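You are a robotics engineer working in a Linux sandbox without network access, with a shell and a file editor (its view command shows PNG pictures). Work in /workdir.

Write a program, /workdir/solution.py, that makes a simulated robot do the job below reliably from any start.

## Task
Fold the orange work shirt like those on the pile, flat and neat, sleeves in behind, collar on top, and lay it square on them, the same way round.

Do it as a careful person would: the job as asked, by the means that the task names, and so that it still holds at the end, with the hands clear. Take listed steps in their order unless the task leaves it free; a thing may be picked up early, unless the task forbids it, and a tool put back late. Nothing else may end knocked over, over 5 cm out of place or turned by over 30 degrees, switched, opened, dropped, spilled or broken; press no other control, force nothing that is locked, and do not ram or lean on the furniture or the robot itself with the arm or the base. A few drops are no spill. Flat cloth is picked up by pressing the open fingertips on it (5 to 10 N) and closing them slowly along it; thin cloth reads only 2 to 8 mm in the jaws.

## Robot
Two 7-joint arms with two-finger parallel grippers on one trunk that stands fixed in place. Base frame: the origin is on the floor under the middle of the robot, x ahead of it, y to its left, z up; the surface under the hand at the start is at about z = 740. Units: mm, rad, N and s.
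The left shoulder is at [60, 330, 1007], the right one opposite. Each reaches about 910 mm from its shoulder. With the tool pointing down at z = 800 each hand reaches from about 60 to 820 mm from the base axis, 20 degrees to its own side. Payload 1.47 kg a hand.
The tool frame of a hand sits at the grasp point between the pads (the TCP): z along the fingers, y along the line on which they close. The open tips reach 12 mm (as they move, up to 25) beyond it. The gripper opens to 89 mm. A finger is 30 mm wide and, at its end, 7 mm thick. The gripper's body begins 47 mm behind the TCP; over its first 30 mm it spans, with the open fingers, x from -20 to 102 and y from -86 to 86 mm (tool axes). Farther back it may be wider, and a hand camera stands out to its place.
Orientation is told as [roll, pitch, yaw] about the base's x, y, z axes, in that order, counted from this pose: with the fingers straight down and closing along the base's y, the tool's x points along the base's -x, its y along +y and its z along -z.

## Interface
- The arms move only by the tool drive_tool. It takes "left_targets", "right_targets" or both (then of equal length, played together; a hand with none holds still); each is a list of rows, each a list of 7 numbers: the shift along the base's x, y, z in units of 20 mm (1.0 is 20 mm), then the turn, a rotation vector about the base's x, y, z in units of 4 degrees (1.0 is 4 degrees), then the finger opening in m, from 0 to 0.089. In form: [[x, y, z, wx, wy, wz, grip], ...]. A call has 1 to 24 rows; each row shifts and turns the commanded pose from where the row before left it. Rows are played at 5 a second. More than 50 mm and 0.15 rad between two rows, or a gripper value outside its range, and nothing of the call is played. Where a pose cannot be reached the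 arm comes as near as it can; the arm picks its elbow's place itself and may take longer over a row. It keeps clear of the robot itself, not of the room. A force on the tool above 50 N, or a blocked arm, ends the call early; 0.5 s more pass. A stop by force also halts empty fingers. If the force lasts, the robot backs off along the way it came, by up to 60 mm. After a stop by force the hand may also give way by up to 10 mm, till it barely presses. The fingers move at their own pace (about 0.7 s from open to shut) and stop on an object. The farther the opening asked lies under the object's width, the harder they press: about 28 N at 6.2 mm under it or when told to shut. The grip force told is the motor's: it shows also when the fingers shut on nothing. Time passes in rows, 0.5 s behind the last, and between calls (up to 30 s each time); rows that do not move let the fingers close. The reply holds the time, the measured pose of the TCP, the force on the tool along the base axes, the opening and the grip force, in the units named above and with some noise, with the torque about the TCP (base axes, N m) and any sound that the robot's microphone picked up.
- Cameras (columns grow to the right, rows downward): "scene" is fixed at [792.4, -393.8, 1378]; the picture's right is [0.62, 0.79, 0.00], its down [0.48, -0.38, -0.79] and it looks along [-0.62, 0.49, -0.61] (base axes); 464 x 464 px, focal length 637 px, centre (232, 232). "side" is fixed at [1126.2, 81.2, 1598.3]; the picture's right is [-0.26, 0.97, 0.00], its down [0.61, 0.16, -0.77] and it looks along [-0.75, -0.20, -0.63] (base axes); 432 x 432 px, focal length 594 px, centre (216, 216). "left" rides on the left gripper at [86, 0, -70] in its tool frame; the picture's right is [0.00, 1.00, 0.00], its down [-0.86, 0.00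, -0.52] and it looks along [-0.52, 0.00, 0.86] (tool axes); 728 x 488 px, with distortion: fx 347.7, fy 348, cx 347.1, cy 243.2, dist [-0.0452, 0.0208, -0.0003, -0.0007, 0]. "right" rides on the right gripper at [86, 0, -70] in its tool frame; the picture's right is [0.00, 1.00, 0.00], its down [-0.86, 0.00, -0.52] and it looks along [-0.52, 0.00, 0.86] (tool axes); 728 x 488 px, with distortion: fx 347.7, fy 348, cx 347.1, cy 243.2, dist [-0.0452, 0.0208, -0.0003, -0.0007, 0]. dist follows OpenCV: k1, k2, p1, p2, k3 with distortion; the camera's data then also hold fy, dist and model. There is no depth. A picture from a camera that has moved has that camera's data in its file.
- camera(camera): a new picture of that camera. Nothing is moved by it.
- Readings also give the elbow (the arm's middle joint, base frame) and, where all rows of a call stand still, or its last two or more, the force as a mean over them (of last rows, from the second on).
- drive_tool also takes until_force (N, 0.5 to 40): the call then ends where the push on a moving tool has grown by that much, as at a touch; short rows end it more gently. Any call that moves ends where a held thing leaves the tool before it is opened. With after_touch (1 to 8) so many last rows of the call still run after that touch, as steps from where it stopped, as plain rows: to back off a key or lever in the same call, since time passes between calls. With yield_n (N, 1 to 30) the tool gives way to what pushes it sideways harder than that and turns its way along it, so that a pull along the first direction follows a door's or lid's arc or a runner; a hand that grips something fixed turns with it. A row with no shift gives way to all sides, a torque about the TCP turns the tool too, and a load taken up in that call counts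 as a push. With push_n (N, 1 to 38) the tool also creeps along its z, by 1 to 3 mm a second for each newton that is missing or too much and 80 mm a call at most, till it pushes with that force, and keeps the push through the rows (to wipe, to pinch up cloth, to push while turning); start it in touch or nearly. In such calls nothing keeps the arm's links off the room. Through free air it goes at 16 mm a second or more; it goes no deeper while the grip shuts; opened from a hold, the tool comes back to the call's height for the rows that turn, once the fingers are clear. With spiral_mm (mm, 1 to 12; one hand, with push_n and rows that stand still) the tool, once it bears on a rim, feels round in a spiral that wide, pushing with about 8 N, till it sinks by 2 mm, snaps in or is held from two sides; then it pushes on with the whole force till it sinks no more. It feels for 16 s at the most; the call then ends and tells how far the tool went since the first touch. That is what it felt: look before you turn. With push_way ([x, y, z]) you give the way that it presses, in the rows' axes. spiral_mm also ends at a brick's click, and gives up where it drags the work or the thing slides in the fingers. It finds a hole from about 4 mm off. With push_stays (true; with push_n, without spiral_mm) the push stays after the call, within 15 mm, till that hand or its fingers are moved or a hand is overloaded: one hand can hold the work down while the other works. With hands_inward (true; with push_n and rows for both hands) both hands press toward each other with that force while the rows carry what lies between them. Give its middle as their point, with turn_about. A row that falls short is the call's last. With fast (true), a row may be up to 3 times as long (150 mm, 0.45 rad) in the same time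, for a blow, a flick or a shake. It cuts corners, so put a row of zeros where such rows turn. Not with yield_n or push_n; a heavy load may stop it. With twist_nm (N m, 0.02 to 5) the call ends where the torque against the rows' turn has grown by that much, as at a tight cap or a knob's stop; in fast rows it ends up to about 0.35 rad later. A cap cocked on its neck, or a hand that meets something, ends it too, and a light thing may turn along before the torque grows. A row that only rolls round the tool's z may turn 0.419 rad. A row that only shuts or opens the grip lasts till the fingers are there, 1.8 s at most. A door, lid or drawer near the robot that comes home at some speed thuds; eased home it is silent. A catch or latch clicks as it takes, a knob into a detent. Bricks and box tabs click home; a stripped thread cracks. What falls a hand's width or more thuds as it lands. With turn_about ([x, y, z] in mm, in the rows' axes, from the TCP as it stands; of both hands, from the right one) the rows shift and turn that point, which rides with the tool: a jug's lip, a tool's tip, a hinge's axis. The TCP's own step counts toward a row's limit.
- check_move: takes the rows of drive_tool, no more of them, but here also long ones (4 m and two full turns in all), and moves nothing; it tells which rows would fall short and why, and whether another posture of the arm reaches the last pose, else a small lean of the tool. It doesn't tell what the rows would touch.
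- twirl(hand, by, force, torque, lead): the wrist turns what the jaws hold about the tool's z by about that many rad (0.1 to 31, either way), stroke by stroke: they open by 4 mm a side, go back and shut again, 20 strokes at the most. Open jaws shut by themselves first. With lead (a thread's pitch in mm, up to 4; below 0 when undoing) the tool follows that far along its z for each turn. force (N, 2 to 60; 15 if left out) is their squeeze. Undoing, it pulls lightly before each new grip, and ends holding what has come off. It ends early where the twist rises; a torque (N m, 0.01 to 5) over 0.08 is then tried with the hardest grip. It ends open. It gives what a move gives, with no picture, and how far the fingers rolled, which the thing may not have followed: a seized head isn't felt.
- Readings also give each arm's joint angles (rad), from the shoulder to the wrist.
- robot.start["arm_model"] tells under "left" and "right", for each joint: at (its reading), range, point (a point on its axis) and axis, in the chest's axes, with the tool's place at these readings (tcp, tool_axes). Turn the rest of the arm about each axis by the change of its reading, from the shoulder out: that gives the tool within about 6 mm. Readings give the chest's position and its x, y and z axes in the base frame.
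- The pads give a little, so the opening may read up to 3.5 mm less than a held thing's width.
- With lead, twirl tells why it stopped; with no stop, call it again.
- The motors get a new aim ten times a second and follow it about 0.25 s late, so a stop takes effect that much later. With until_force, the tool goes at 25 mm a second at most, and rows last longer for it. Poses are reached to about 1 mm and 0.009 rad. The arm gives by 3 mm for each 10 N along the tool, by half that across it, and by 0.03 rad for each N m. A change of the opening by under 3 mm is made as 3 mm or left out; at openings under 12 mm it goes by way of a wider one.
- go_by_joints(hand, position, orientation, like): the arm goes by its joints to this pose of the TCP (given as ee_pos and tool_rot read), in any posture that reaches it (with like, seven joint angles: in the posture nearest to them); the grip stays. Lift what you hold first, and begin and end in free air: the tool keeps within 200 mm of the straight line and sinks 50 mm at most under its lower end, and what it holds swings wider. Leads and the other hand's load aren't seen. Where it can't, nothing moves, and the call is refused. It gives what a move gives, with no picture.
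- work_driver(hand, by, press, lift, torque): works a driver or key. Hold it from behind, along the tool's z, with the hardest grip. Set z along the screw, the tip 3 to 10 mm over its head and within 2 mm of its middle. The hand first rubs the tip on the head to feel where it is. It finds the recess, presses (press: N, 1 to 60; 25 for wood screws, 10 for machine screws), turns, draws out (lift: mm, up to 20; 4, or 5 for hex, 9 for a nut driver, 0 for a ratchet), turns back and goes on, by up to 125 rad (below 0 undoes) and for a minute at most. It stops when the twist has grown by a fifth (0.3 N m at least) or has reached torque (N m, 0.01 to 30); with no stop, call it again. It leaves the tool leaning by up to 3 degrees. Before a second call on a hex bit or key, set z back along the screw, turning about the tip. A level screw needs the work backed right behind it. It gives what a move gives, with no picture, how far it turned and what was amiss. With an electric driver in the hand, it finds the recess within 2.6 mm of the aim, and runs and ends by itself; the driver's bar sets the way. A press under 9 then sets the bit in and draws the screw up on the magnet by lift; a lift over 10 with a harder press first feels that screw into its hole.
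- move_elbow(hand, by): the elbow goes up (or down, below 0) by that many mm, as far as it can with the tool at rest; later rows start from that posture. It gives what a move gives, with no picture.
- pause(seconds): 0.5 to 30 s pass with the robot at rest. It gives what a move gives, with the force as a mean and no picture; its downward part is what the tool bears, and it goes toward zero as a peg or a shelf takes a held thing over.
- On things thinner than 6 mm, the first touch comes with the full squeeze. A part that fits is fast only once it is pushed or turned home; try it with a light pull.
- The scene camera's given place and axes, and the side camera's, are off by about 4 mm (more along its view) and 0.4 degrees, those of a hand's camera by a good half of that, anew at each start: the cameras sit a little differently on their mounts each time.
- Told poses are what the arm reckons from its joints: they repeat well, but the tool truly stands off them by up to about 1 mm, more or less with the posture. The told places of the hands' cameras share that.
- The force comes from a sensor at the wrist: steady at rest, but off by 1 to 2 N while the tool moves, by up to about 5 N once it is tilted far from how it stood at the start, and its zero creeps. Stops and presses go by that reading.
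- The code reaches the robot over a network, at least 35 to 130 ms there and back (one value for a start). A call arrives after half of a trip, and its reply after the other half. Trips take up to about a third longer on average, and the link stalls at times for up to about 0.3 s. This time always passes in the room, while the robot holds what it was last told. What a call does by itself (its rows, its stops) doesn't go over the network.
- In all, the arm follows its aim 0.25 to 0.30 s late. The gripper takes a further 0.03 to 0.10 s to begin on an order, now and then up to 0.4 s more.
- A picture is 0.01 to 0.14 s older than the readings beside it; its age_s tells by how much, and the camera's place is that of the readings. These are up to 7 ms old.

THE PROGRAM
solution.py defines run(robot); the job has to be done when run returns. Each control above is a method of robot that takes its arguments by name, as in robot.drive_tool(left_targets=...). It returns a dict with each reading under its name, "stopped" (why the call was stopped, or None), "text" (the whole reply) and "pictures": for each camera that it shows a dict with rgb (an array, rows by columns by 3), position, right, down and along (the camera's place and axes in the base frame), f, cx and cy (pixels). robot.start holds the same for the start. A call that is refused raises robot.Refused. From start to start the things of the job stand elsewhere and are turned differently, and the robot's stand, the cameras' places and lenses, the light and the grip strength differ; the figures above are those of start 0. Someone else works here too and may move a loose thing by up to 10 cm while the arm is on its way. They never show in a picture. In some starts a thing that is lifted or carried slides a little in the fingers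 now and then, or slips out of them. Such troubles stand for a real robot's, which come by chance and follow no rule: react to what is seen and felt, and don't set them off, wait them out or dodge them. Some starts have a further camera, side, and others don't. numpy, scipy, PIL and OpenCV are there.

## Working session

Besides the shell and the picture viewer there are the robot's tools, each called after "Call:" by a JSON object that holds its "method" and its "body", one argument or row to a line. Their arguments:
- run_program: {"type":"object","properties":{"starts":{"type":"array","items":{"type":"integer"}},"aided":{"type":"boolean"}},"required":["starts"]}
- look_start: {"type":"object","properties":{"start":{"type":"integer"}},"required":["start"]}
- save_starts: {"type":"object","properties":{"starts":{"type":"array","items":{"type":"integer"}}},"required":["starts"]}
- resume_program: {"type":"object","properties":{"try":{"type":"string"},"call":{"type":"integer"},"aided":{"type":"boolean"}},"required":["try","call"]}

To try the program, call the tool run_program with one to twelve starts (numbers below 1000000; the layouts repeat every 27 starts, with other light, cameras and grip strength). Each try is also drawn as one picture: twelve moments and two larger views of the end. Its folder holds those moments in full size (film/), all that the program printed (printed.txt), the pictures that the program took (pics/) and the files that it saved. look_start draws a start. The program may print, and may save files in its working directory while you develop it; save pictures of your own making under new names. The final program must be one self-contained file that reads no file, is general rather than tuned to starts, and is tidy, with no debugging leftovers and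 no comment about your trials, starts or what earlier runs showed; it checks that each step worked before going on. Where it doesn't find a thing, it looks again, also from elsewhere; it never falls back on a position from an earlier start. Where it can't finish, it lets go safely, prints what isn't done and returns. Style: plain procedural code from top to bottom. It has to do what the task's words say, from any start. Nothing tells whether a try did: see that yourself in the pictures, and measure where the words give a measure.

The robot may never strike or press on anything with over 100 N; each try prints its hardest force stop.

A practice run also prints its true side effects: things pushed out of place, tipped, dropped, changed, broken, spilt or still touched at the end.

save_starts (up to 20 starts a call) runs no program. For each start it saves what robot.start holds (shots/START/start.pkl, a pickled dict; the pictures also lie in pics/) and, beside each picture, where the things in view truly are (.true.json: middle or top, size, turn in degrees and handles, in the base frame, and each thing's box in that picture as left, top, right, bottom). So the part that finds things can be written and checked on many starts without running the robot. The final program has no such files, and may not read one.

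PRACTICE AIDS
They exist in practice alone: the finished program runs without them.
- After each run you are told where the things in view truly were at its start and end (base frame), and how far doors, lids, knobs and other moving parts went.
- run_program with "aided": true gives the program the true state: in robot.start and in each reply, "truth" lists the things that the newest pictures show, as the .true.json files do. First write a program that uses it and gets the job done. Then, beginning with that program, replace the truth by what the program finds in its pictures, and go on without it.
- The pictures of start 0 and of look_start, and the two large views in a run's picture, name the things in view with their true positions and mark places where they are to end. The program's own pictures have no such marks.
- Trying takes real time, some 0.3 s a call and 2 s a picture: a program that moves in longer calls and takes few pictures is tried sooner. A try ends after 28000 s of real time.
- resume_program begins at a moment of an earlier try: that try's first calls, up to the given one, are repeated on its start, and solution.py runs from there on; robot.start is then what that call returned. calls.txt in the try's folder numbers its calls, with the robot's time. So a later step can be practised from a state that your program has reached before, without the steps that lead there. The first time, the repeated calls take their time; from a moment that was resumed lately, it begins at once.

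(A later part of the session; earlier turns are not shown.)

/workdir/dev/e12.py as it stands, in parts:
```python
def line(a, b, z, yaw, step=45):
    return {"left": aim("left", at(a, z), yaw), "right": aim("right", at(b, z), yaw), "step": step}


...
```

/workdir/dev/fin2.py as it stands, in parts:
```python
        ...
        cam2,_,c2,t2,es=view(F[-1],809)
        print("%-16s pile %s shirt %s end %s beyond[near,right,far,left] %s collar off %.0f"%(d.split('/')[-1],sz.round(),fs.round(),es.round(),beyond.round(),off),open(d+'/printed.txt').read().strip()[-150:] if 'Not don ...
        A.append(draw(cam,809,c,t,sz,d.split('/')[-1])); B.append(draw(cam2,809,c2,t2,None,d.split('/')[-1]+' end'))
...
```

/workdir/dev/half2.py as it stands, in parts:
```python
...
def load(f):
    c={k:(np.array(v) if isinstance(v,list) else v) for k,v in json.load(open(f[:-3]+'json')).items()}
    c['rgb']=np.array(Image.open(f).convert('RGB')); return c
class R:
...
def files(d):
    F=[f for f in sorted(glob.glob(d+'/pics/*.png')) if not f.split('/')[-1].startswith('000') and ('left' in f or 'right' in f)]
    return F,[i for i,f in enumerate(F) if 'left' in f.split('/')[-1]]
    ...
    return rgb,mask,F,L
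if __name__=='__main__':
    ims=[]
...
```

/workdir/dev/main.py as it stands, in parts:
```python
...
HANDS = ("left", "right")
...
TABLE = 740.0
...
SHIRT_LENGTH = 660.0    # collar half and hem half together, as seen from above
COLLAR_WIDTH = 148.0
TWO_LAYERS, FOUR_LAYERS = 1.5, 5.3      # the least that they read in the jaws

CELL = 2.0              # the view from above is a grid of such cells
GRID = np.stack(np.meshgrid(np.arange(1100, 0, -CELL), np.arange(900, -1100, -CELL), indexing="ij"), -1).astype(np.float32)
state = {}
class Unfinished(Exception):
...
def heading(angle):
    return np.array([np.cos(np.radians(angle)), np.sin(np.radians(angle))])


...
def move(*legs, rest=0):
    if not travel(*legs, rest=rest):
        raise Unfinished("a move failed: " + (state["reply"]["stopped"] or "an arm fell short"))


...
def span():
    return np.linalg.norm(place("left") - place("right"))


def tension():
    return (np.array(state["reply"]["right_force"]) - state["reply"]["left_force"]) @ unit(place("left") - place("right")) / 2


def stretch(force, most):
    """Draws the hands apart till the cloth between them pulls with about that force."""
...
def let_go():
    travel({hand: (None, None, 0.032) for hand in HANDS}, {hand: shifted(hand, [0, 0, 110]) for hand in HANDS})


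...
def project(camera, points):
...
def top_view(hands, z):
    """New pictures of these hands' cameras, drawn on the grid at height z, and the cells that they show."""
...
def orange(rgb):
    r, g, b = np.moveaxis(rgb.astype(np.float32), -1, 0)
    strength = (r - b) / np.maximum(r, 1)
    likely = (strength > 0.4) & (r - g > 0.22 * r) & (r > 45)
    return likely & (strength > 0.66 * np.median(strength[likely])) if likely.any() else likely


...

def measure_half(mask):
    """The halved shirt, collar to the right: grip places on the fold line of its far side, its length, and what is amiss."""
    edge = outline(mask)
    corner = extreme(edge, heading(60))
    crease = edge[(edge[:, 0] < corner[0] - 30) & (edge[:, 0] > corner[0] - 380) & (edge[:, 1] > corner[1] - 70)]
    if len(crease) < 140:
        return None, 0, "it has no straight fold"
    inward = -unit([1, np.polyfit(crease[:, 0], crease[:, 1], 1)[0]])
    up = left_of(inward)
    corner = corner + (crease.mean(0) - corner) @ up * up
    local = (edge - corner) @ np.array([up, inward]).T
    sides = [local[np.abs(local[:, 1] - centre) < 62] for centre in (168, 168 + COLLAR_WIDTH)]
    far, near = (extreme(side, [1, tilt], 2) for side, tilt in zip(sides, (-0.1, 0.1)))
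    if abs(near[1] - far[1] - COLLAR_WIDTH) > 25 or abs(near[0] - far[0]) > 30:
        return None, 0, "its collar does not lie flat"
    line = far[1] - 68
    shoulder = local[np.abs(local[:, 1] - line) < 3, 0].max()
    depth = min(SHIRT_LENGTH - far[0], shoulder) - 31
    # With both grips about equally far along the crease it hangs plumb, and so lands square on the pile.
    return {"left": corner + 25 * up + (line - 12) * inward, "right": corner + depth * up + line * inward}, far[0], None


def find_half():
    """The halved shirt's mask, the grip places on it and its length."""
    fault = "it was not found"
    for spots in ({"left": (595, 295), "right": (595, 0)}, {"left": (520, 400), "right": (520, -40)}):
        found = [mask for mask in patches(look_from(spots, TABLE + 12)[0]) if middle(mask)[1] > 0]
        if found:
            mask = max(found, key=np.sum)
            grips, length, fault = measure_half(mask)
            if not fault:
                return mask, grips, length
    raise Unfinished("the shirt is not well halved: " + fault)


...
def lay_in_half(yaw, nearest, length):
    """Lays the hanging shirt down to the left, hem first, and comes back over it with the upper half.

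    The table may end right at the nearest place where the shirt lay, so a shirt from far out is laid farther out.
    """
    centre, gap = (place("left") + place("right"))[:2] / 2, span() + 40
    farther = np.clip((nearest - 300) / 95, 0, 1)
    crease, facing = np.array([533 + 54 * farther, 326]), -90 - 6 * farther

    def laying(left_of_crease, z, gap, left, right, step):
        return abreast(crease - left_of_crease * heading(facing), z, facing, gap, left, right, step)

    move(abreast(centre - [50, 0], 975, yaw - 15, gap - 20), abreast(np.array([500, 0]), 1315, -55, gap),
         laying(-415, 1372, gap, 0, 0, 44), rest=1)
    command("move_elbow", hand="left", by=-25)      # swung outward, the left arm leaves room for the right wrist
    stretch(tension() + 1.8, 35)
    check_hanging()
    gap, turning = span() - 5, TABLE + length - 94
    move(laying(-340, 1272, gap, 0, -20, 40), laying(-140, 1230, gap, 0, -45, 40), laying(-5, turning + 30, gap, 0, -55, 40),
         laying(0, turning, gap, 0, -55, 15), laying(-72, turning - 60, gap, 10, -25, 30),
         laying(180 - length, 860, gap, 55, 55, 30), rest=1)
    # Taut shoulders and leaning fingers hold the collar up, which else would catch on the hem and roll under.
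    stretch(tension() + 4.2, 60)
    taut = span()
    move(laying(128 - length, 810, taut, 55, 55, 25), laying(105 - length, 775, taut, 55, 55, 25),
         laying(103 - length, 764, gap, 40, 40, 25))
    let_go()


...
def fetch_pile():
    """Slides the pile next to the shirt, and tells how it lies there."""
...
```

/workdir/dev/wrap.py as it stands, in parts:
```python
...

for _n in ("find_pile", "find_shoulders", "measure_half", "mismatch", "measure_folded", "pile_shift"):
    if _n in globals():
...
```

Call:
{"method": "resume_program", "body": {
  "try": "053_start789121",
  "call": 22
}}

```text
start 789121: the program ran to its end; ended at 48 s after 7 calls; force stops 0; side effects: wear tee is still touched; picture: runs/057_start789121/film.png
truly, at the start (base frame, mm): orange work shirt middle [386.0, -1.0, 759.0], its own corners (two of the hem, then the upper outer ends) [[270.0, 221.0, 742.0], [339.0, -221.0, 745.0], [501.0, -163.0, 741.0], [373.0, 199.0, 741.0]], the middle of its top edge [496.0, -5.0, 742.0], 37% lying open; folded orange work shirt middle [530.0, -524.0, 789.0], turned -99.0 degrees; folded orange work shirt middle [542.0, -527.0, 769.0], turned -98.0 degrees; folded orange work shirt middle [535.0, -529.0, 749.0], turned -101.0 degrees
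truly, at the end (base frame, mm): orange work shirt middle [528.0, 223.0, 768.0], its own corners (two of the hem, then the upper outer ends) [[763.0, 73.0, 742.0], [292.0, 80.0, 755.0], [327.0, 189.0, 752.0], [722.0, 142.0, 759.0]], the middle of its top edge [522.0, 82.0, 821.0], 44% lying open
#1 d12 t=42.1/267 l[717, 226, 1196] F[-0.4, 0.2, -0.8] w3.6 J-0.5,0.6,1.1,1.0,-0.7,1.4,-1.1 r[338, 206, 1170] F[0.8, 0.1, -0.5] w3.6 J0.5,-0.1,0.5,1.8,0.7,0.7,2.2 
#2 d12 t=45.0/295 l[726, 273, 979] F[-0.3, 0.3, -0.3] w3.6 J-0.4,1.0,1.0,0.9,-0.7,1.5,-1.2 r[340, 255, 962] F[0.5, 0.2, -0.4] w3.6 J0.9,0.3,0.2,1.8,0.4,0.5,2.4 
#3 d10 t=47.6/319 l[726, 170, 874] F[-0.1, 0.5, -0.5] w3.6 J-0.7,1.4,1.3,1.2,-0.4,1.1,-1.4 r[338, 164, 880] F[0.4, 0.2, -0.4] w3.6 J1.2,0.9,-0.1,0.9,-0.2,1.8,2.8
```

```bash
cd /workdir && cat > dev/hemview.py <<'E'
import sys; sys.path.insert(0,'/workdir/dev')
from half2 import *
rows=[]
for d in sys.argv[1:]:
    F=sorted(f for f in glob.glob(d+'/pics/*.png') if '/000' not in f)
    l=[f for f in F if 'left' in f][-1]; r_=[f for f in F if 'right' in f][-1]
    r=R(); r.cams={'left':load(l),'right':load(r_)}; m.state['robot']=r
    T=[]
    for h in m.HANDS:
        rgb,seen=m.top_view([h],742); o=rgb[...,::-1].copy()
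        for y in (0,50,100): cv2.line(o,((900-y)//2,0),((900-y)//2,600),(255,0,0),1)
        T.append(cv2.resize(o[110:430,350:530],None,fx=1.14,fy=1.14)[:364,:205])
    rows.append(np.hstack([cv2.resize(cv2.imread(l),(543,364)),cv2.resize(cv2.imread(r_),(543,364))]+T))
cv2.imwrite('/tmp/a.png',np.vstack(rows))
E
python3 dev/hemview.py runs/056_start27017 runs/057_start789121
```

```text
(no output)
```

View /tmp/a.png

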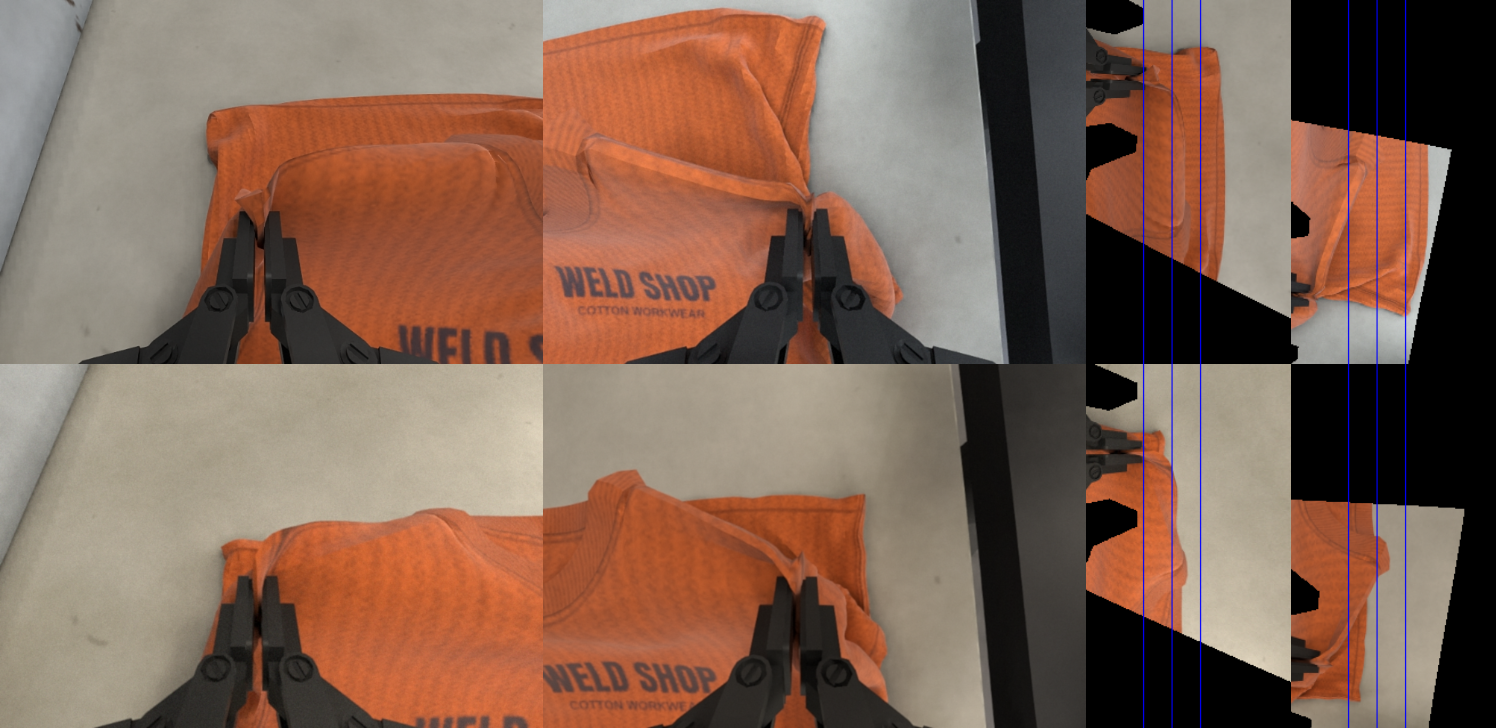

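```bash
cd /workdir && python3 - <<'E'
s=open('dev/main.py').read()
a='''         laying(0, turning, gap, 0, -55, 15), laying(-72, turning - 60, gap, 10, -25, 30),
         laying(180 - length, 860, gap, 55, 55, 30), rest=1)
'''
b='''         laying(0, turning, gap, 0, -55, 15), laying(-72, turning - 60, gap, 10, -25, 30), laying(-125, 897, gap, 34, 17, 30))
    print("plan", crease.tolist(), facing, length)
    top_view(HANDS, TABLE)
    move(laying(180 - length, 860, gap, 55, 55, 30), rest=1)
    top_view(HANDS, TABLE)
'''
assert s.count(a)==1; s=s.replace(a,b)
a='''    find_half()
    centre, turn, pile = fetch_pile()
'''
assert s.count(a)==1; s=s.replace(a,'''    find_half()
    return
    centre, turn, pile = fetch_pile()
''')
open('dev/x_hem.py','w').write(s)
E
cat dev/x_hem.py dev/wrap.py > solution.py
```

```text
(no output)
```

Call:
{"method": "run_program", "body": {
  "starts": [27017,789121,891233,2008,5423,456791,27012,5408,27001,2022,27025,27010]
}}

```text
start 27017: the program ran to its end; ended at 66 s after 40 calls; force stops 0; side effects: none; picture: runs/058_start27017/film.png
truly, at the start (base frame, mm): orange work shirt middle [488.0, 48.0, 759.0], its own corners (two of the hem, then the upper outer ends) [[419.0, 288.0, 742.0], [396.0, -158.0, 745.0], [567.0, -135.0, 741.0], [516.0, 246.0, 741.0]], the middle of its top edge [594.0, 22.0, 742.0], 37% lying open
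truly, at the end (base frame, mm): orange work shirt middle [553.0, 185.0, 748.0], its own corners (two of the hem, then the upper outer ends) [[778.0, 41.0, 742.0], [319.0, 63.0, 741.0], [354.0, 204.0, 745.0], [745.0, 140.0, 745.0]], the middle of its top edge [535.0, -1.0, 742.0], 49% lying open
plan [555.7368421052631, 326.0] -92.52631578947368 352.9235188423491
   measure_half -> [{'left': [704, 311], 'right': [678, 72]}, 364.4, None]

start 789121: the program ran to its end; ended at 67 s after 40 calls; force stops 0; side effects: none; picture: runs/058_start789121/film.png
truly, at the start (base frame, mm): orange work shirt middle [386.0, -1.0, 759.0], its own corners (two of the hem, then the upper outer ends) [[270.0, 221.0, 742.0], [339.0, -221.0, 745.0], [501.0, -163.0, 741.0], [373.0, 199.0, 741.0]], the middle of its top edge [496.0, -5.0, 742.0], 37% lying open; folded orange work shirt middle [530.0, -524.0, 789.0], turned -99.0 degrees; folded orange work shirt middle [542.0, -527.0, 769.0], turned -98.0 degrees; folded orange work shirt middle [535.0, -529.0, 749.0], turned -101.0 degrees
truly, at the end (base frame, mm): orange work shirt middle [532.0, 186.0, 748.0], its own corners (two of the hem, then the upper outer ends) [[765.0, 69.0, 742.0], [300.0, 64.0, 749.0], [321.0, 172.0, 745.0], [726.0, 136.0, 745.0]], the middle of its top edge [521.0, -9.0, 742.0], 48% lying open
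plan [533.0, 326.0] -90.0 356.66466108078674
   measure_half -> [{'left': [677, 327], 'right': [660, 103]}, 379.5, None]

start 891233: the program ran to its end; ended at 67 s after 41 calls; force stops 0; side effects: none; picture: runs/058_start891233/film.png
truly, at the start (base frame, mm): orange work shirt middle [488.0, 48.0, 759.0], its own corners (two of the hem, then the upper outer ends) [[419.0, 288.0, 742.0], [396.0, -158.0, 745.0], [567.0, -135.0, 741.0], [516.0, 246.0, 741.0]], the middle of its top edge [594.0, 22.0, 742.0], 37% lying open; folded orange work shirt middle [473.0, -483.0, 789.0], turned -75.0 degrees; folded orange work shirt middle [479.0, -478.0, 769.0], turned -74.0 degrees; folded orange work shirt middle [476.0, -482.0, 749.0], turned -77.0 degrees
truly, at the end (base frame, mm): orange work shirt middle [551.0, 183.0, 748.0], its own corners (two of the hem, then the upper outer ends) [[774.0, 23.0, 742.0], [302.0, 51.0, 746.0], [323.0, 187.0, 749.0], [745.0, 150.0, 745.0]], the middle of its top edge [529.0, 5.0, 742.0], 46% lying open
plan [558.0105263157894, 326.0] -92.77894736842106 352.8385224673088
   measure_half -> [{'left': [706, 305], 'right': [676, 55]}, 353.2, None]

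start 2008: the program ran to its end; ended at 66 s after 39 calls; force stops 0; side effects: none; picture: runs/058_start2008/film.png
truly, at the start (base frame, mm): orange work shirt middle [463.0, 65.0, 759.0], its own corners (two of the hem, then the upper outer ends) [[358.0, 292.0, 742.0], [404.0, -153.0, 745.0], [569.0, -104.0, 741.0], [460.0, 265.0, 741.0]], the middle of its top edge [572.0, 55.0, 742.0], 37% lying open; folded orange work shirt middle [604.0, -431.0, 789.0], turned -90.0 degrees; folded orange work shirt middle [615.0, -424.0, 769.0], turned -89.0 degrees; folded orange work shirt middle [611.0, -433.0, 749.0], turned -92.0 degrees
truly, at the end (base frame, mm): orange work shirt middle [530.0, 190.0, 749.0], its own corners (two of the hem, then the upper outer ends) [[762.0, 67.0, 748.0], [298.0, 64.0, 746.0], [331.0, 178.0, 744.0], [747.0, 152.0, 751.0]], the middle of its top edge [529.0, 6.0, 742.0], 46% lying open
plan [533.0, 326.0] -90.0 350.0
   measure_half -> [{'left': [700, 319], 'right': [674, 75]}, 359.7, None]

start 5423: the program ran to its end; ended at 68 s after 40 calls; force stops 0; side effects: none; picture: runs/058_start5423/film.png
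truly, at the start (base frame, mm): orange work shirt middle [508.0, -93.0, 759.0], its own corners (two of the hem, then the upper outer ends) [[370.0, 116.0, 742.0], [483.0, -316.0, 745.0], [639.0, -243.0, 741.0], [475.0, 105.0, 741.0]], the middle of its top edge [617.0, -85.0, 742.0], 37% lying open
truly, at the end (base frame, mm): orange work shirt middle [539.0, 188.0, 749.0], its own corners (two of the hem, then the upper outer ends) [[762.0, 49.0, 742.0], [302.0, 49.0, 742.0], [322.0, 198.0, 747.0], [745.0, 147.0, 745.0]], the middle of its top edge [521.0, 14.0, 742.0], 46% lying open
plan [539.8210526315789, 326.0] -90.7578947368421 354.84687083605513
   measure_half -> [{'left': [679, 324], 'right': [660, 78]}, 357.3, None]

start 456791: the program ran to its end; ended at 66 s after 40 calls; force stops 0; side effects: none; picture: runs/058_start456791/film.png
truly, at the start (base frame, mm): orange work shirt middle [461.0, 65.0, 759.0], its own corners (two of the hem, then the upper outer ends) [[477.0, 315.0, 742.0], [307.0, -99.0, 745.0], [476.0, -133.0, 741.0], [554.0, 243.0, 741.0]], the middle of its top edge [553.0, 6.0, 742.0], 37% lying open; folded orange work shirt middle [504.0, -442.0, 789.0], turned -72.0 degrees; folded orange work shirt middle [510.0, -440.0, 769.0], turned -71.0 degrees; folded orange work shirt middle [507.0, -444.0, 749.0], turned -74.0 degrees
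truly, at the end (base frame, mm): orange work shirt middle [540.0, 180.0, 749.0], its own corners (two of the hem, then the upper outer ends) [[793.0, 66.0, 742.0], [335.0, 34.0, 742.0], [279.0, 193.0, 741.0], [735.0, 156.0, 745.0]], the middle of its top edge [525.0, -1.0, 742.0], 47% lying open
plan [533.0, 326.0] -90.0 359.8671986052856
   measure_half -> [{'left': [673, 317], 'right': [663, 75]}, 362.2, None]

start 27012: the program ran to its end; ended at 69 s after 43 calls; force stops 0; side effects: none; picture: runs/058_start27012/film.png
truly, at the start (base frame, mm): orange work shirt middle [579.0, 85.0, 759.0], its own corners (two of the hem, then the upper outer ends) [[560.0, 335.0, 742.0], [448.0, -98.0, 745.0], [620.0, -110.0, 741.0], [646.0, 274.0, 741.0]], the middle of its top edge [677.0, 38.0, 742.0], 37% lying open; folded orange work shirt middle [601.0, -459.0, 789.0], turned -89.0 degrees; folded orange work shirt middle [611.0, -450.0, 769.0], turned -88.0 degrees; folded orange work shirt middle [608.0, -459.0, 749.0], turned -91.0 degrees
truly, at the end (base frame, mm): orange work shirt middle [598.0, 165.0, 746.0], its own corners (two of the hem, then the upper outer ends) [[899.0, 27.0, 742.0], [422.0, -19.0, 742.0], [359.0, 204.0, 741.0], [748.0, 126.0, 745.0]], the middle of its top edge [544.0, 7.0, 746.0], 49% lying open
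plan [587.0, 326.0] -96.0 352.0
   measure_half -> [{'left': [708, 285], 'right': [690, 23]}, 330.5, None]

start 5408: the program ran to its end; ended at 68 s after 40 calls; force stops 0; side effects: none; picture: runs/058_start5408/film.png
truly, at the start (base frame, mm): orange work shirt middle [544.0, 87.0, 759.0], its own corners (two of the hem, then the upper outer ends) [[520.0, 336.0, 742.0], [418.0, -99.0, 745.0], [590.0, -106.0, 741.0], [607.0, 277.0, 741.0]], the middle of its top edge [644.0, 43.0, 742.0], 37% lying open; folded orange work shirt middle [570.0, -438.0, 789.0], turned -101.0 degrees; folded orange work shirt middle [582.0, -439.0, 769.0], turned -100.0 degrees; folded orange work shirt middle [575.0, -441.0, 749.0], turned -103.0 degrees
truly, at the end (base frame, mm): orange work shirt middle [570.0, 189.0, 748.0], its own corners (two of the hem, then the upper outer ends) [[800.0, 40.0, 742.0], [325.0, 71.0, 751.0], [347.0, 211.0, 755.0], [753.0, 132.0, 745.0]], the middle of its top edge [545.0, 7.0, 742.0], 47% lying open
plan [577.3368421052631, 326.0] -94.92631578947369 355.33226607804625
   measure_half -> [{'left': [733, 302], 'right': [692, 57]}, 356.2, None]

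start 27001: the program ran to its end; ended at 70 s after 40 calls; force stops 0; side effects: none; picture: runs/058_start27001/film.png
truly, at the start (base frame, mm): orange work shirt middle [405.0, -105.0, 759.0], its own corners (two of the hem, then the upper outer ends) [[355.0, 140.0, 742.0], [298.0, -304.0, 745.0], [470.0, -293.0, 741.0], [448.0, 90.0, 741.0]], the middle of its top edge [509.0, -139.0, 742.0], 37% lying open; folded orange work shirt middle [546.0, -624.0, 789.0], turned -75.0 degrees; folded orange work shirt middle [552.0, -620.0, 769.0], turned -73.0 degrees; folded orange work shirt middle [549.0, -624.0, 749.0], turned -76.0 degrees
truly, at the end (base frame, mm): orange work shirt middle [545.0, 184.0, 749.0], its own corners (two of the hem, then the upper outer ends) [[786.0, 51.0, 742.0], [329.0, 33.0, 742.0], [328.0, 193.0, 745.0], [736.0, 162.0, 750.0]], the middle of its top edge [524.0, 17.0, 744.0], 46% lying open
plan [533.0, 326.0] -90.0 354.06230555619027
   measure_half -> [{'left': [686, 317], 'right': [668, 62]}, 349.1, None]

start 2022: the program ran to its end; ended at 68 s after 40 calls; force stops 0; side effects: none; picture: runs/058_start2022/film.png
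truly, at the start (base frame, mm): orange work shirt middle [418.0, -77.0, 759.0], its own corners (two of the hem, then the upper outer ends) [[364.0, 167.0, 742.0], [314.0, -277.0, 745.0], [486.0, -264.0, 741.0], [458.0, 119.0, 741.0]], the middle of its top edge [522.0, -109.0, 742.0], 37% lying open; folded orange work shirt middle [534.0, -613.0, 789.0], turned -73.0 degrees; folded orange work shirt middle [540.0, -611.0, 769.0], turned -72.0 degrees; folded orange work shirt middle [537.0, -615.0, 749.0], turned -74.0 degrees
truly, at the end (base frame, mm): orange work shirt middle [533.0, 181.0, 748.0], its own corners (two of the hem, then the upper outer ends) [[762.0, 31.0, 742.0], [296.0, 31.0, 742.0], [328.0, 203.0, 745.0], [727.0, 155.0, 745.0]], the middle of its top edge [527.0, 6.0, 742.0], 46% lying open
plan [533.0, 326.0] -90.0 354.0492959151691
   measure_half -> [{'left': [690, 310], 'right': [672, 58]}, 350.9, None]

start 27025: the program ran to its end; ended at 67 s after 40 calls; force stops 0; side effects: none; picture: runs/058_start27025/film.png
truly, at the start (base frame, mm): orange work shirt middle [510.0, -37.0, 759.0], its own corners (two of the hem, then the upper outer ends) [[500.0, 213.0, 742.0], [372.0, -216.0, 745.0], [543.0, -233.0, 741.0], [584.0, 148.0, 741.0]], the middle of its top edge [607.0, -88.0, 742.0], 37% lying open; folded orange work shirt middle [429.0, -570.0, 789.0], turned -94.0 degrees; folded orange work shirt middle [441.0, -567.0, 769.0], turned -93.0 degrees; folded orange work shirt middle [435.0, -576.0, 749.0], turned -96.0 degrees
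truly, at the end (base frame, mm): orange work shirt middle [552.0, 191.0, 749.0], its own corners (two of the hem, then the upper outer ends) [[786.0, 53.0, 742.0], [311.0, 62.0, 746.0], [327.0, 205.0, 749.0], [736.0, 143.0, 745.0]], the middle of its top edge [530.0, 13.0, 742.0], 47% lying open
plan [552.3263157894737, 326.0] -92.14736842105263 354.2792016555327
   measure_half -> [{'left': [701, 321], 'right': [676, 77]}, 359.7, None]

start 27010: the program ran to its end; ended at 66 s after 40 calls; force stops 0; side effects: none; picture: runs/058_start27010/film.png
truly, at the start (base frame, mm): orange work shirt middle [463.0, 65.0, 759.0], its own corners (two of the hem, then the upper outer ends) [[358.0, 292.0, 742.0], [404.0, -153.0, 745.0], [569.0, -104.0, 741.0], [460.0, 265.0, 741.0]], the middle of its top edge [572.0, 55.0, 742.0], 37% lying open; folded orange work shirt middle [604.0, -431.0, 789.0], turned -90.0 degrees; folded orange work shirt middle [615.0, -424.0, 769.0], turned -89.0 degrees; folded orange work shirt middle [611.0, -433.0, 749.0], turned -92.0 degrees
truly, at the end (base frame, mm): orange work shirt middle [536.0, 184.0, 749.0], its own corners (two of the hem, then the upper outer ends) [[780.0, 60.0, 742.0], [319.0, 41.0, 741.0], [309.0, 190.0, 744.0], [738.0, 148.0, 756.0]], the middle of its top edge [519.0, 4.0, 742.0], 47% lying open
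plan [533.0, 326.0] -90.0 356.0
   measure_half -> [{'left': [680, 321], 'right': [662, 83]}, 365.5, None]
```

```bash
cd /workdir && cat > dev/hem2.py <<'E'
import sys; sys.path.insert(0,'/workdir/dev')
from half2 import *
import re
def local_view(cam,crease,facing,z=742):
    a,b=np.meshgrid(np.arange(400,100,-1.5),np.arange(340,-340,-1.5),indexing='ij')
    xy=crease+a[...,None]*m.heading(facing)+b[...,None]*m.heading(facing+90)
    u,v=m.project(cam,np.dstack([xy,np.full(a.shape,z)]))
    o=cv2.remap(cam['rgb'][...,::-1].copy(),u,v,cv2.INTER_LINEAR)
    for t in (250,280,310): o[int((400-t)/1.5),::6]=(255,0,0)
    return o
if __name__=='__main__':
    rows=[]
    for d in sys.argv[1:]:
        F,L=files(d); t=open(d+'/printed.txt').read()
        g=re.search(r'plan \[(.*), (.*)\] (\S+) (\S+)',t); crease=np.array([float(g[1]),float(g[2])]); facing=float(g[3])
        ims=[local_view(load(F[i]),crease,facing) for i in (L[3],L[3]+1,L[4],L[4]+1)]
        ims=[ims[0],ims[1][:,150:],ims[2][:,:320],ims[3][:,150:]]
        row=np.hstack(ims); cv2.putText(row,d[9:]+' L '+re.search(r'\}, ([\d.]+)',t)[1],(5,15),0,.5,(255,0,0),1); rows.append(row)
    for k in range(0,len(rows),6): cv2.imwrite('/tmp/a%d.png'%(k//6),np.vstack(rows[k:k+6]))
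E
python3 dev/hem2.py runs/058_*
```

```text
(no output)
```

View /tmp/a0.png

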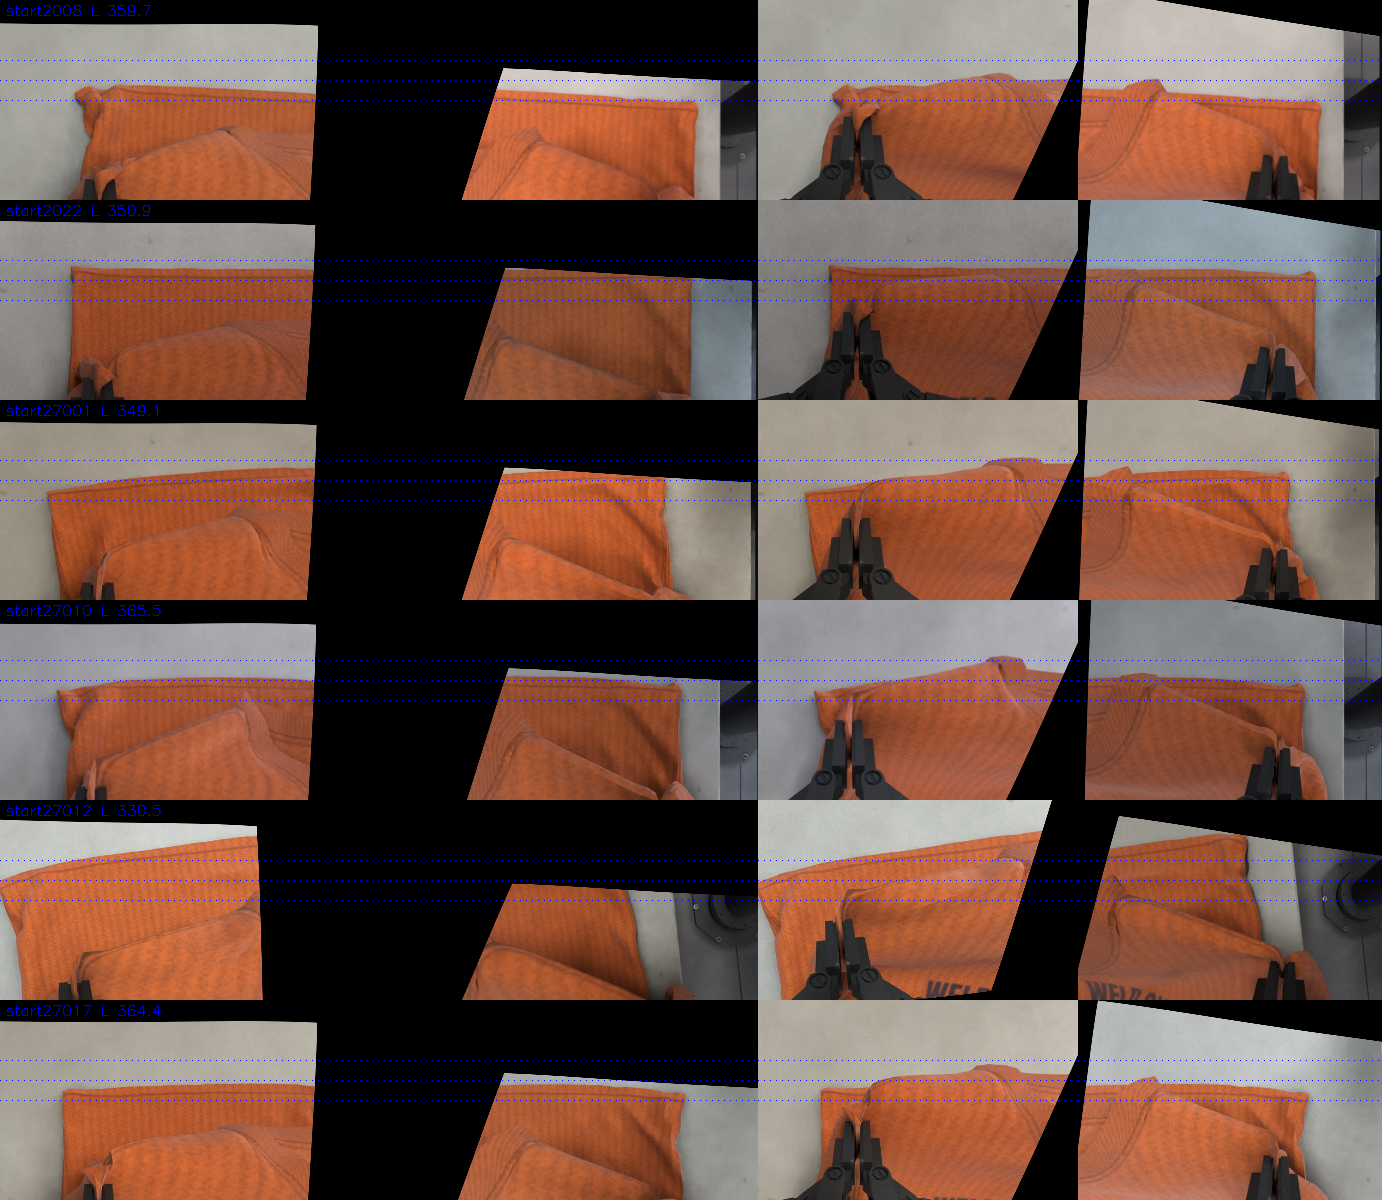

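View /tmp/a1.png

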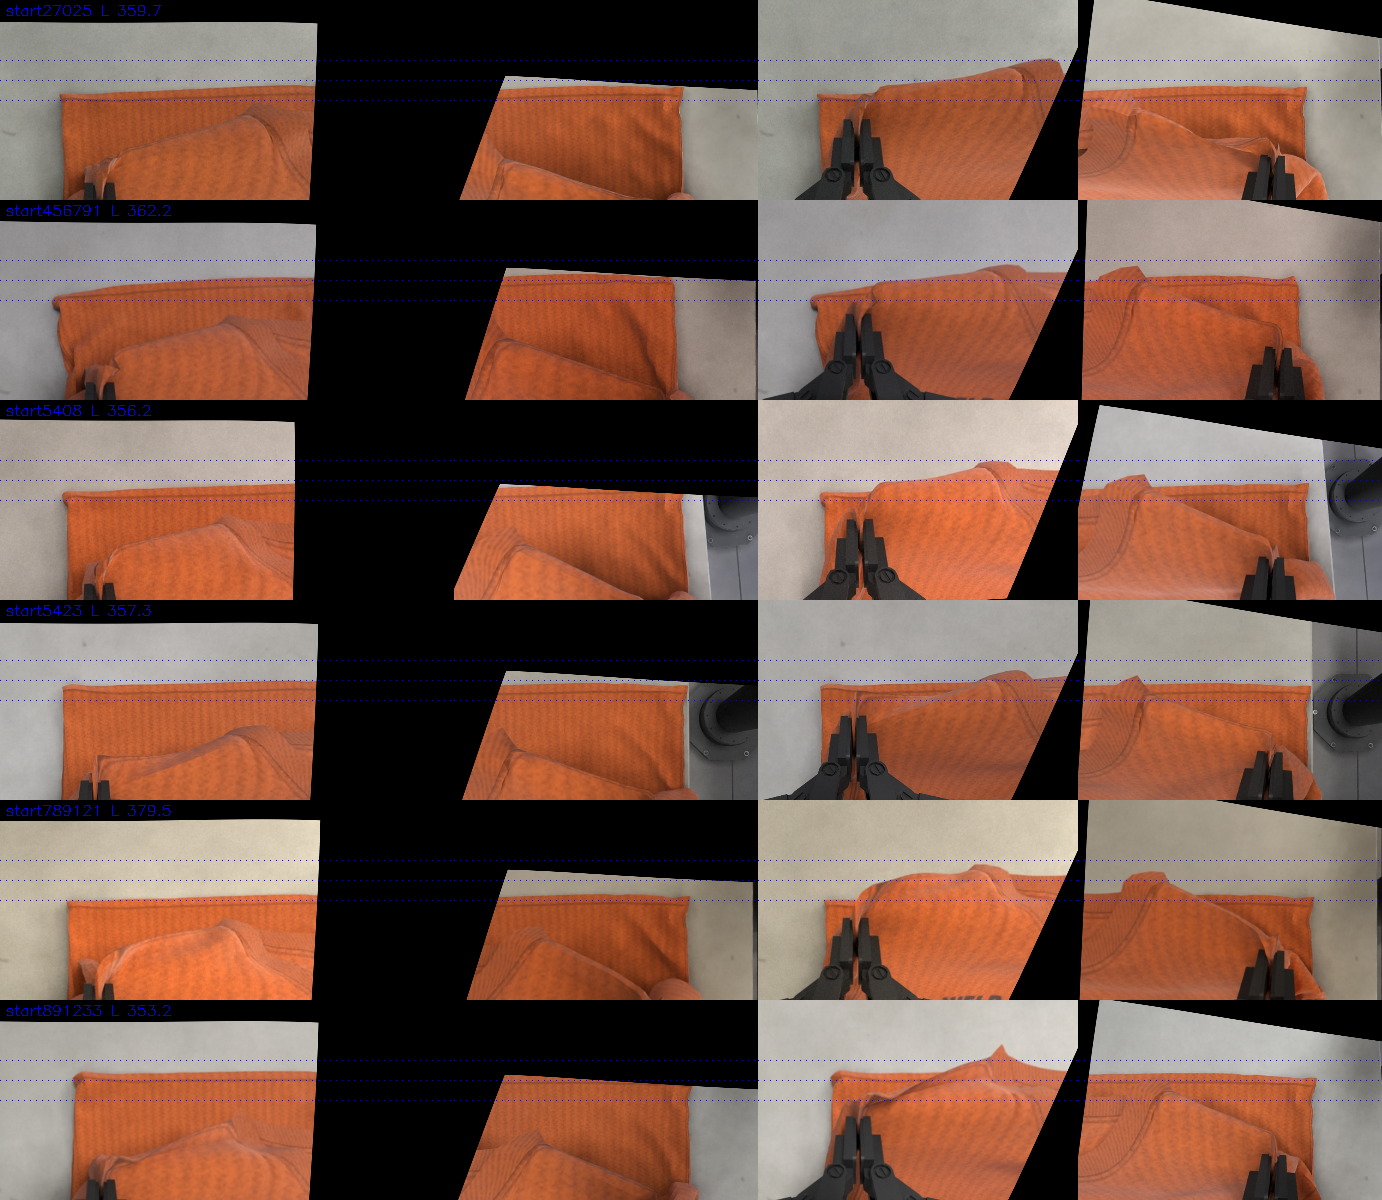

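View /workdir/runs/058_start27012/film.png

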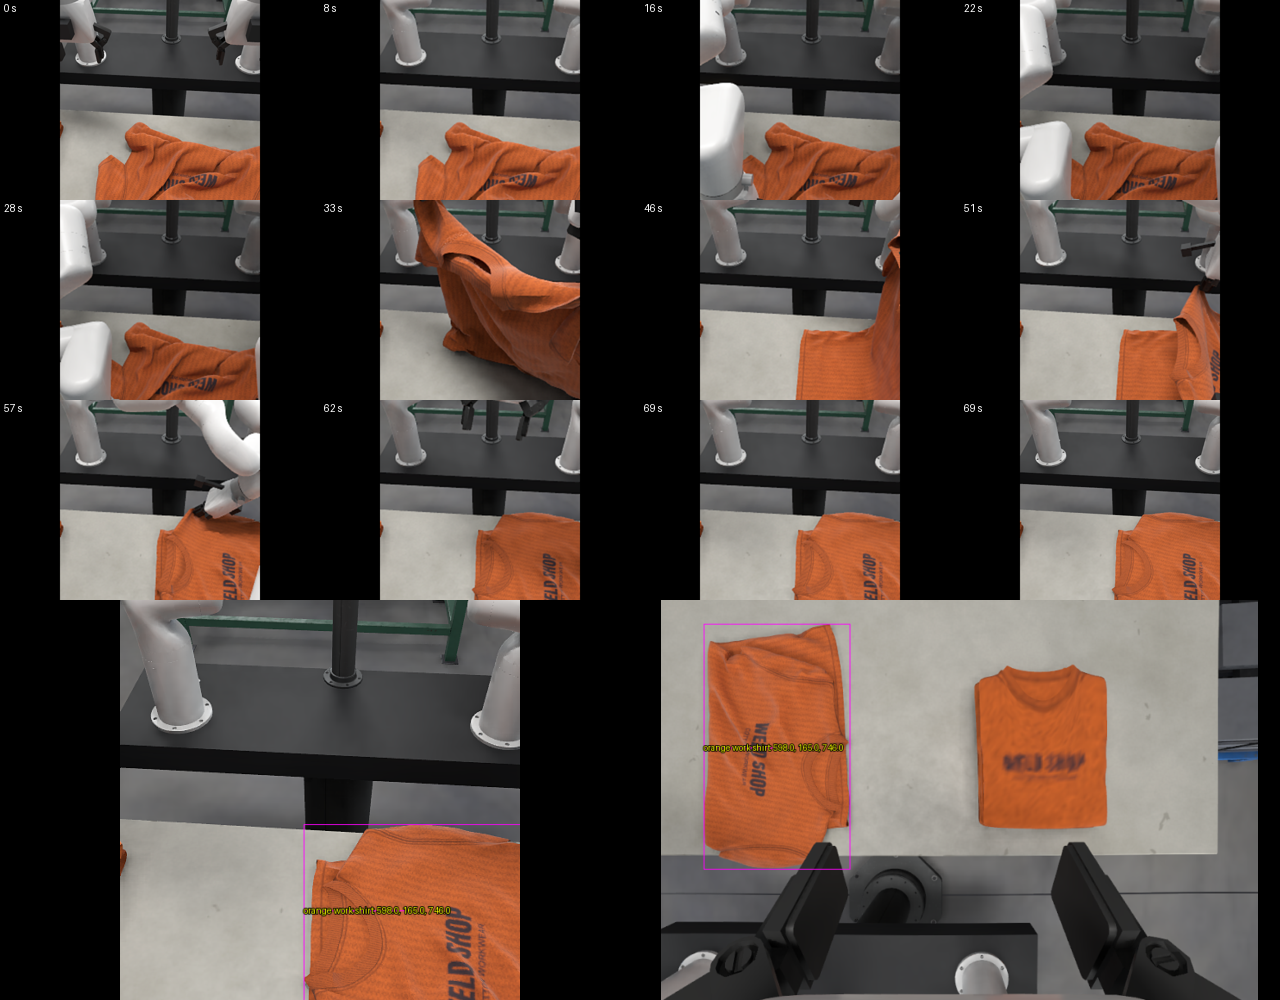

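```bash
cd /workdir && python3 - <<'E'
s=open('dev/main.py').read()
a='''def measure_half(mask):
'''
b='''def measure_hem(crease, facing):
    """How far the hem, which shows ahead of the held shoulders, lies from its place: ahead and to the side."""
    cloth = ndimage.binary_opening(orange(top_view(["left"], TABLE)[0]), iterations=2)
    local = (GRID[cloth] - crease) @ np.array([heading(facing), heading(facing + 90)]).T
    local = local[local[:, 0] < HEM[0] + 130]
    ahead = local[np.abs(local[:, 1]) < 40, 0].max(initial=0)
    corner = local[local[:, 0] > ahead - 70, 1].max(initial=0)
    return np.array([ahead, corner]) - HEM


def measure_half(mask):
'''
assert s.count(a)==1; s=s.replace(a,b)
a='''COLLAR_WIDTH = 148.0
'''
b='''COLLAR_WIDTH = 148.0
HEM = (280.0, 240.0)    # the corner of the hem half, from the middle of the crease
'''
assert s.count(a)==1; s=s.replace(a,b)
a='''    move(laying(-340, 1272, gap, 0, -20, 40), laying(-140, 1230, gap, 0, -45, 40), laying(-5, turning + 30, gap, 0, -55, 40),
         laying(0, turning, gap, 0, -55, 15), laying(-72, turning - 60, gap, 10, -25, 30),
         laying(180 - length, 860, gap, 55, 55, 30), rest=1)
    # Taut shoulders and leaning fingers hold the collar up, which else would catch on the hem and roll under.
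    stretch(tension() + 4.2, 60)
    taut = span()
    move(laying(128 - length, 810, taut, 55, 55, 25), laying(105 - length, 775, taut, 55, 55, 25),
         laying(103 - length, 764, gap, 40, 40, 25))
    let_go()
'''
b='''    way = [laying(-415, 1372, gap, 0, 0, 40), laying(-340, 1272, gap, 0, -20, 40), laying(-140, 1230, gap, 0, -45, 40),
           laying(-5, turning + 30, gap, 0, -55, 40), laying(0, turning, gap, 0, -55, 15) , laying(-72, turning - 60, gap, 10, -25, 30),
           laying(-125, 897, gap, 34, 17, 30)]
    for again in (False, True, True):
        if again:
            move(*way[-2::-1], rest=8)
        move(*way[1:])
        hem_off = measure_hem(crease, facing)
        if np.abs(hem_off).max() < 35:
            break
    collar = length + np.clip(hem_off[0], -30, 15)      # the collar follows the hem, but leaves room for the pile
    move(laying(180 - collar, 860, gap, 55, 55, 30), rest=1)
    # Taut shoulders and leaning fingers hold the collar up, which else would catch on the hem and roll under.
    stretch(tension() + 4.2, 60)
    taut = span()
    move(laying(128 - collar, 810, taut, 55, 55, 25), laying(105 - collar, 775, taut, 55, 55, 25),
         laying(103 - collar, 764, gap, 40, 40, 25))
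    let_go()
'''.replace(') , ','), ')
assert s.count(a)==1; s=s.replace(a,b)
open('dev/main.py','w').write(s)
w=open('dev/wrap.py').read()
w=w.replace('"measure_half", "mismatch"','"measure_hem", "measure_half", "mismatch"')
open('dev/wrap.py','w').write(w)
E
python3 - <<'E'
import sys; sys.path.insert(0,'/workdir/dev')
from half2 import *
import re
for d in sorted(glob.glob('runs/058_*')):
    F,L=files(d); t=open(d+'/printed.txt').read()
    g=re.search(r'plan \[(.*), (.*)\] (\S+) (\S+)',t); crease=np.array([float(g[1]),float(g[2])]); facing=float(g[3])
    r=R(); r.cams={'left':load(F[L[3]])}; m.state['robot']=r
    o=m.measure_hem(crease,facing); Lh=float(re.search(r'\}, ([\d.]+)',t)[1])
    print(d,o.round(),Lh,round(Lh+o[0]/2,1),round(float(g[4])))
E
grep '^#' runs/058_start27012/log.txt | sed -n 11,26p | cut -c1-200
```

```text
runs/058_start2008 [-10. -13.] 359.7 354.7 350
runs/058_start2022 [18. -7.] 350.9 359.9 354
runs/058_start27001 [18. 29.] 349.1 358.1 354
runs/058_start27010 [ 4. 15.] 365.5 367.5 356
runs/058_start27012 [ 67. 104.] 330.5 364.1 352
runs/058_start27017 [-4.  7.] 364.4 362.4 353
runs/058_start27025 [-8.  9.] 359.7 355.5 354
runs/058_start456791 [ 4. 21.] 362.2 364.2 360
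runs/058_start5408 [-6.  8.] 356.2 353.1 355
runs/058_start5423 [-1.  6.] 357.3 356.6 355
runs/058_start789121 [-22.  -1.] 379.5 368.5 357
runs/058_start891233 [ 14. -10.] 353.2 360.3 353
#18 d12 t=32.8/352 l[666, 156, 1212] F[0.0, -0.1, -0.3] w3.5 J0.2,0.3,0.1,1.1,-0.1,1.3,-0.4 r[446, -116, 1216] F[0.1, 0.2, -0.5] w4.5 J0.4,-0.1,0.0,1.4,0.0,1.7,1.2 
#19 d12 t=35.8/396 l[713, -94, 1379] F[-0.9, 0.0, 0.1] w3.5 J0.4,0.5,0.3,0.9,-0.3,0.4,-0.9 r[346, -73, 1395] F[0.6, 0.0, -0.6] w4.5 J0.5,-0.1,0.2,1.0,0.0,1.9,2.4 
#20 d1 t=37.3/416 l[713, -93, 1378] F[-0.5, -0.1, -0.8] w3.5 J0.4,0.5,0.3,0.9,-0.3,0.4,-0.9 r[346, -73, 1395] F[0.3, -0.3, -0.2] w3.8 J0.5,-0.1,0.2,1.0,0.0,1.9,2.4 
#21 m0 t=38.8/436 l[713, -93, 1378] F[-0.5, -0.1, -0.4] w3.5 J0.1,0.7,1.1,0.8,-1.1,0.6,-0.7 r[346, -73, 1395] F[0.4, -0.2, -0.4] w3.8 J0.5,-0.1,0.2,1.0,0.0,1.9,2.4 
#22 d2 t=39.8/450 l[719, -94, 1377] F[-0.7, 0.2, -0.4] w3.5 J0.1,0.7,1.1,0.8,-1.1,0.5,-0.6 r[341, -72, 1395] F[0.7, -0.3, -0.5] w4.5 J0.5,-0.1,0.2,1.0,0.0,1.9,2.4 
#23 d2 t=40.8/465 l[723, -94, 1377] F[-1.2, 0.3, -0.4] w3.5 J0.1,0.8,1.1,0.8,-1.1,0.5,-0.6 r[336, -72, 1395] F[1.3, -0.4, -0.5] w4.5 J0.5,-0.2,0.2,1.0,0.0,1.9,2.4 
#24 d2 t=41.8/479 l[726, -95, 1377] F[-0.8, 0.0, -0.1] w3.5 J0.1,0.8,1.1,0.8,-1.2,0.5,-0.6 r[332, -72, 1396] F[1.0, -0.4, 0.3] w3.5 J0.5,-0.2,0.2,1.0,0.1,1.9,2.4 
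#25 d2 t=42.7/489 l[730, -95, 1375] F[-1.8, 0.3, -0.5] w3.5 J0.1,0.8,1.0,0.8,-1.2,0.4,-0.6 r[330, -71, 1395] F[1.9, -0.2, -0.3] w3.5 J0.5,-0.2,0.2,1.0,0.1,1.9,2.4 
#26 d12 t=45.9/533 l[768, 206, 1192] F[-0.7, 0.3, -0.8] w3.5 J-0.4,0.7,1.1,1.0,-0.8,1.2,-1.2 r[370, 227, 1168] F[0.7, -0.3, -0.1] w3.5 J0.6,0.0,0.4,1.8,0.6,0.7,2.3 
#27 d12 t=48.9/576 l[780, 251, 975] F[-0.2, -0.1, 0.0] w3.5 J-0.4,1.0,1.1,0.9,-0.8,1.3,-1.3 r[376, 278, 959] F[0.7, -0.7, -0.3] w3.5 J1.0,0.4,0.1,1.7,0.3,0.5,2.5 
#28 d6 t=51.2/602 l[776, 193, 917] F[-0.4, 0.0, 0.1] w3.5 J-0.5,1.2,1.2,0.9,-0.5,1.2,-1.4 r[370, 228, 922] F[0.7, -0.2, -0.4] w3.5 J1.1,0.8,-0.1,0.9,-0.0,1.5,2.8 
#31 d4 t=52.7/622 l[772, 155, 874] F[-0.6, -0.1, 0.0] w3.5 J-0.5,1.5,1.3,0.9,-0.4,1.2,-1.5 r[363, 187, 883] F[0.6, -0.4, -0.5] w3.5 J1.2,0.9,-0.1,1.0,-0.1,1.6,2.9 
#34 d2 t=53.9/634 l[784, 153, 875] F[-2.3, 0.1, -0.1] w3.5 J-0.5,1.5,1.3,0.9,-0.4,1.1,-1.5 r[351, 189, 883] F[2.8, -0.6, -0.5] w3.8 J1.2,0.9,-0.1,1.0,-0.1,1.6,2.9 
#35 d2 t=54.9/642 l[788, 151, 874] F[-4.3, 0.1, 0.2] w3.5 J-0.5,1.5,1.4,0.9,-0.4,1.1,-1.5 r[345, 188, 883] F[4.9, -0.6, -0.3] w4.5 J1.2,0.8,-0.1,1.0,-0.1,1.6,2.9 
#36 d7 t=57.0/662 l[766, 74, 784] F[-0.6, 0.0, 0.1] w3.5 J-0.3,1.5,1.2,0.9,-0.5,1.0,-1.4 r[358, 116, 783] F[0.6, -0.4, -0.3] w3.5 J1.1,1.1,-0.1,0.9,-0.1,1.8,2.8 
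#37 d4 t=58.5/674 l[765, 74, 893] F[0.0, -0.3, -0.3] w32.3 J-0.3,1.3,1.2,0.9,-0.5,1.1,-1.3 r[357, 115, 894] F[-0.2, -0.7, -0.5] w31.7 J1.1,0.9,-0.2,1.0,-0.1,1.9,2.8 
```

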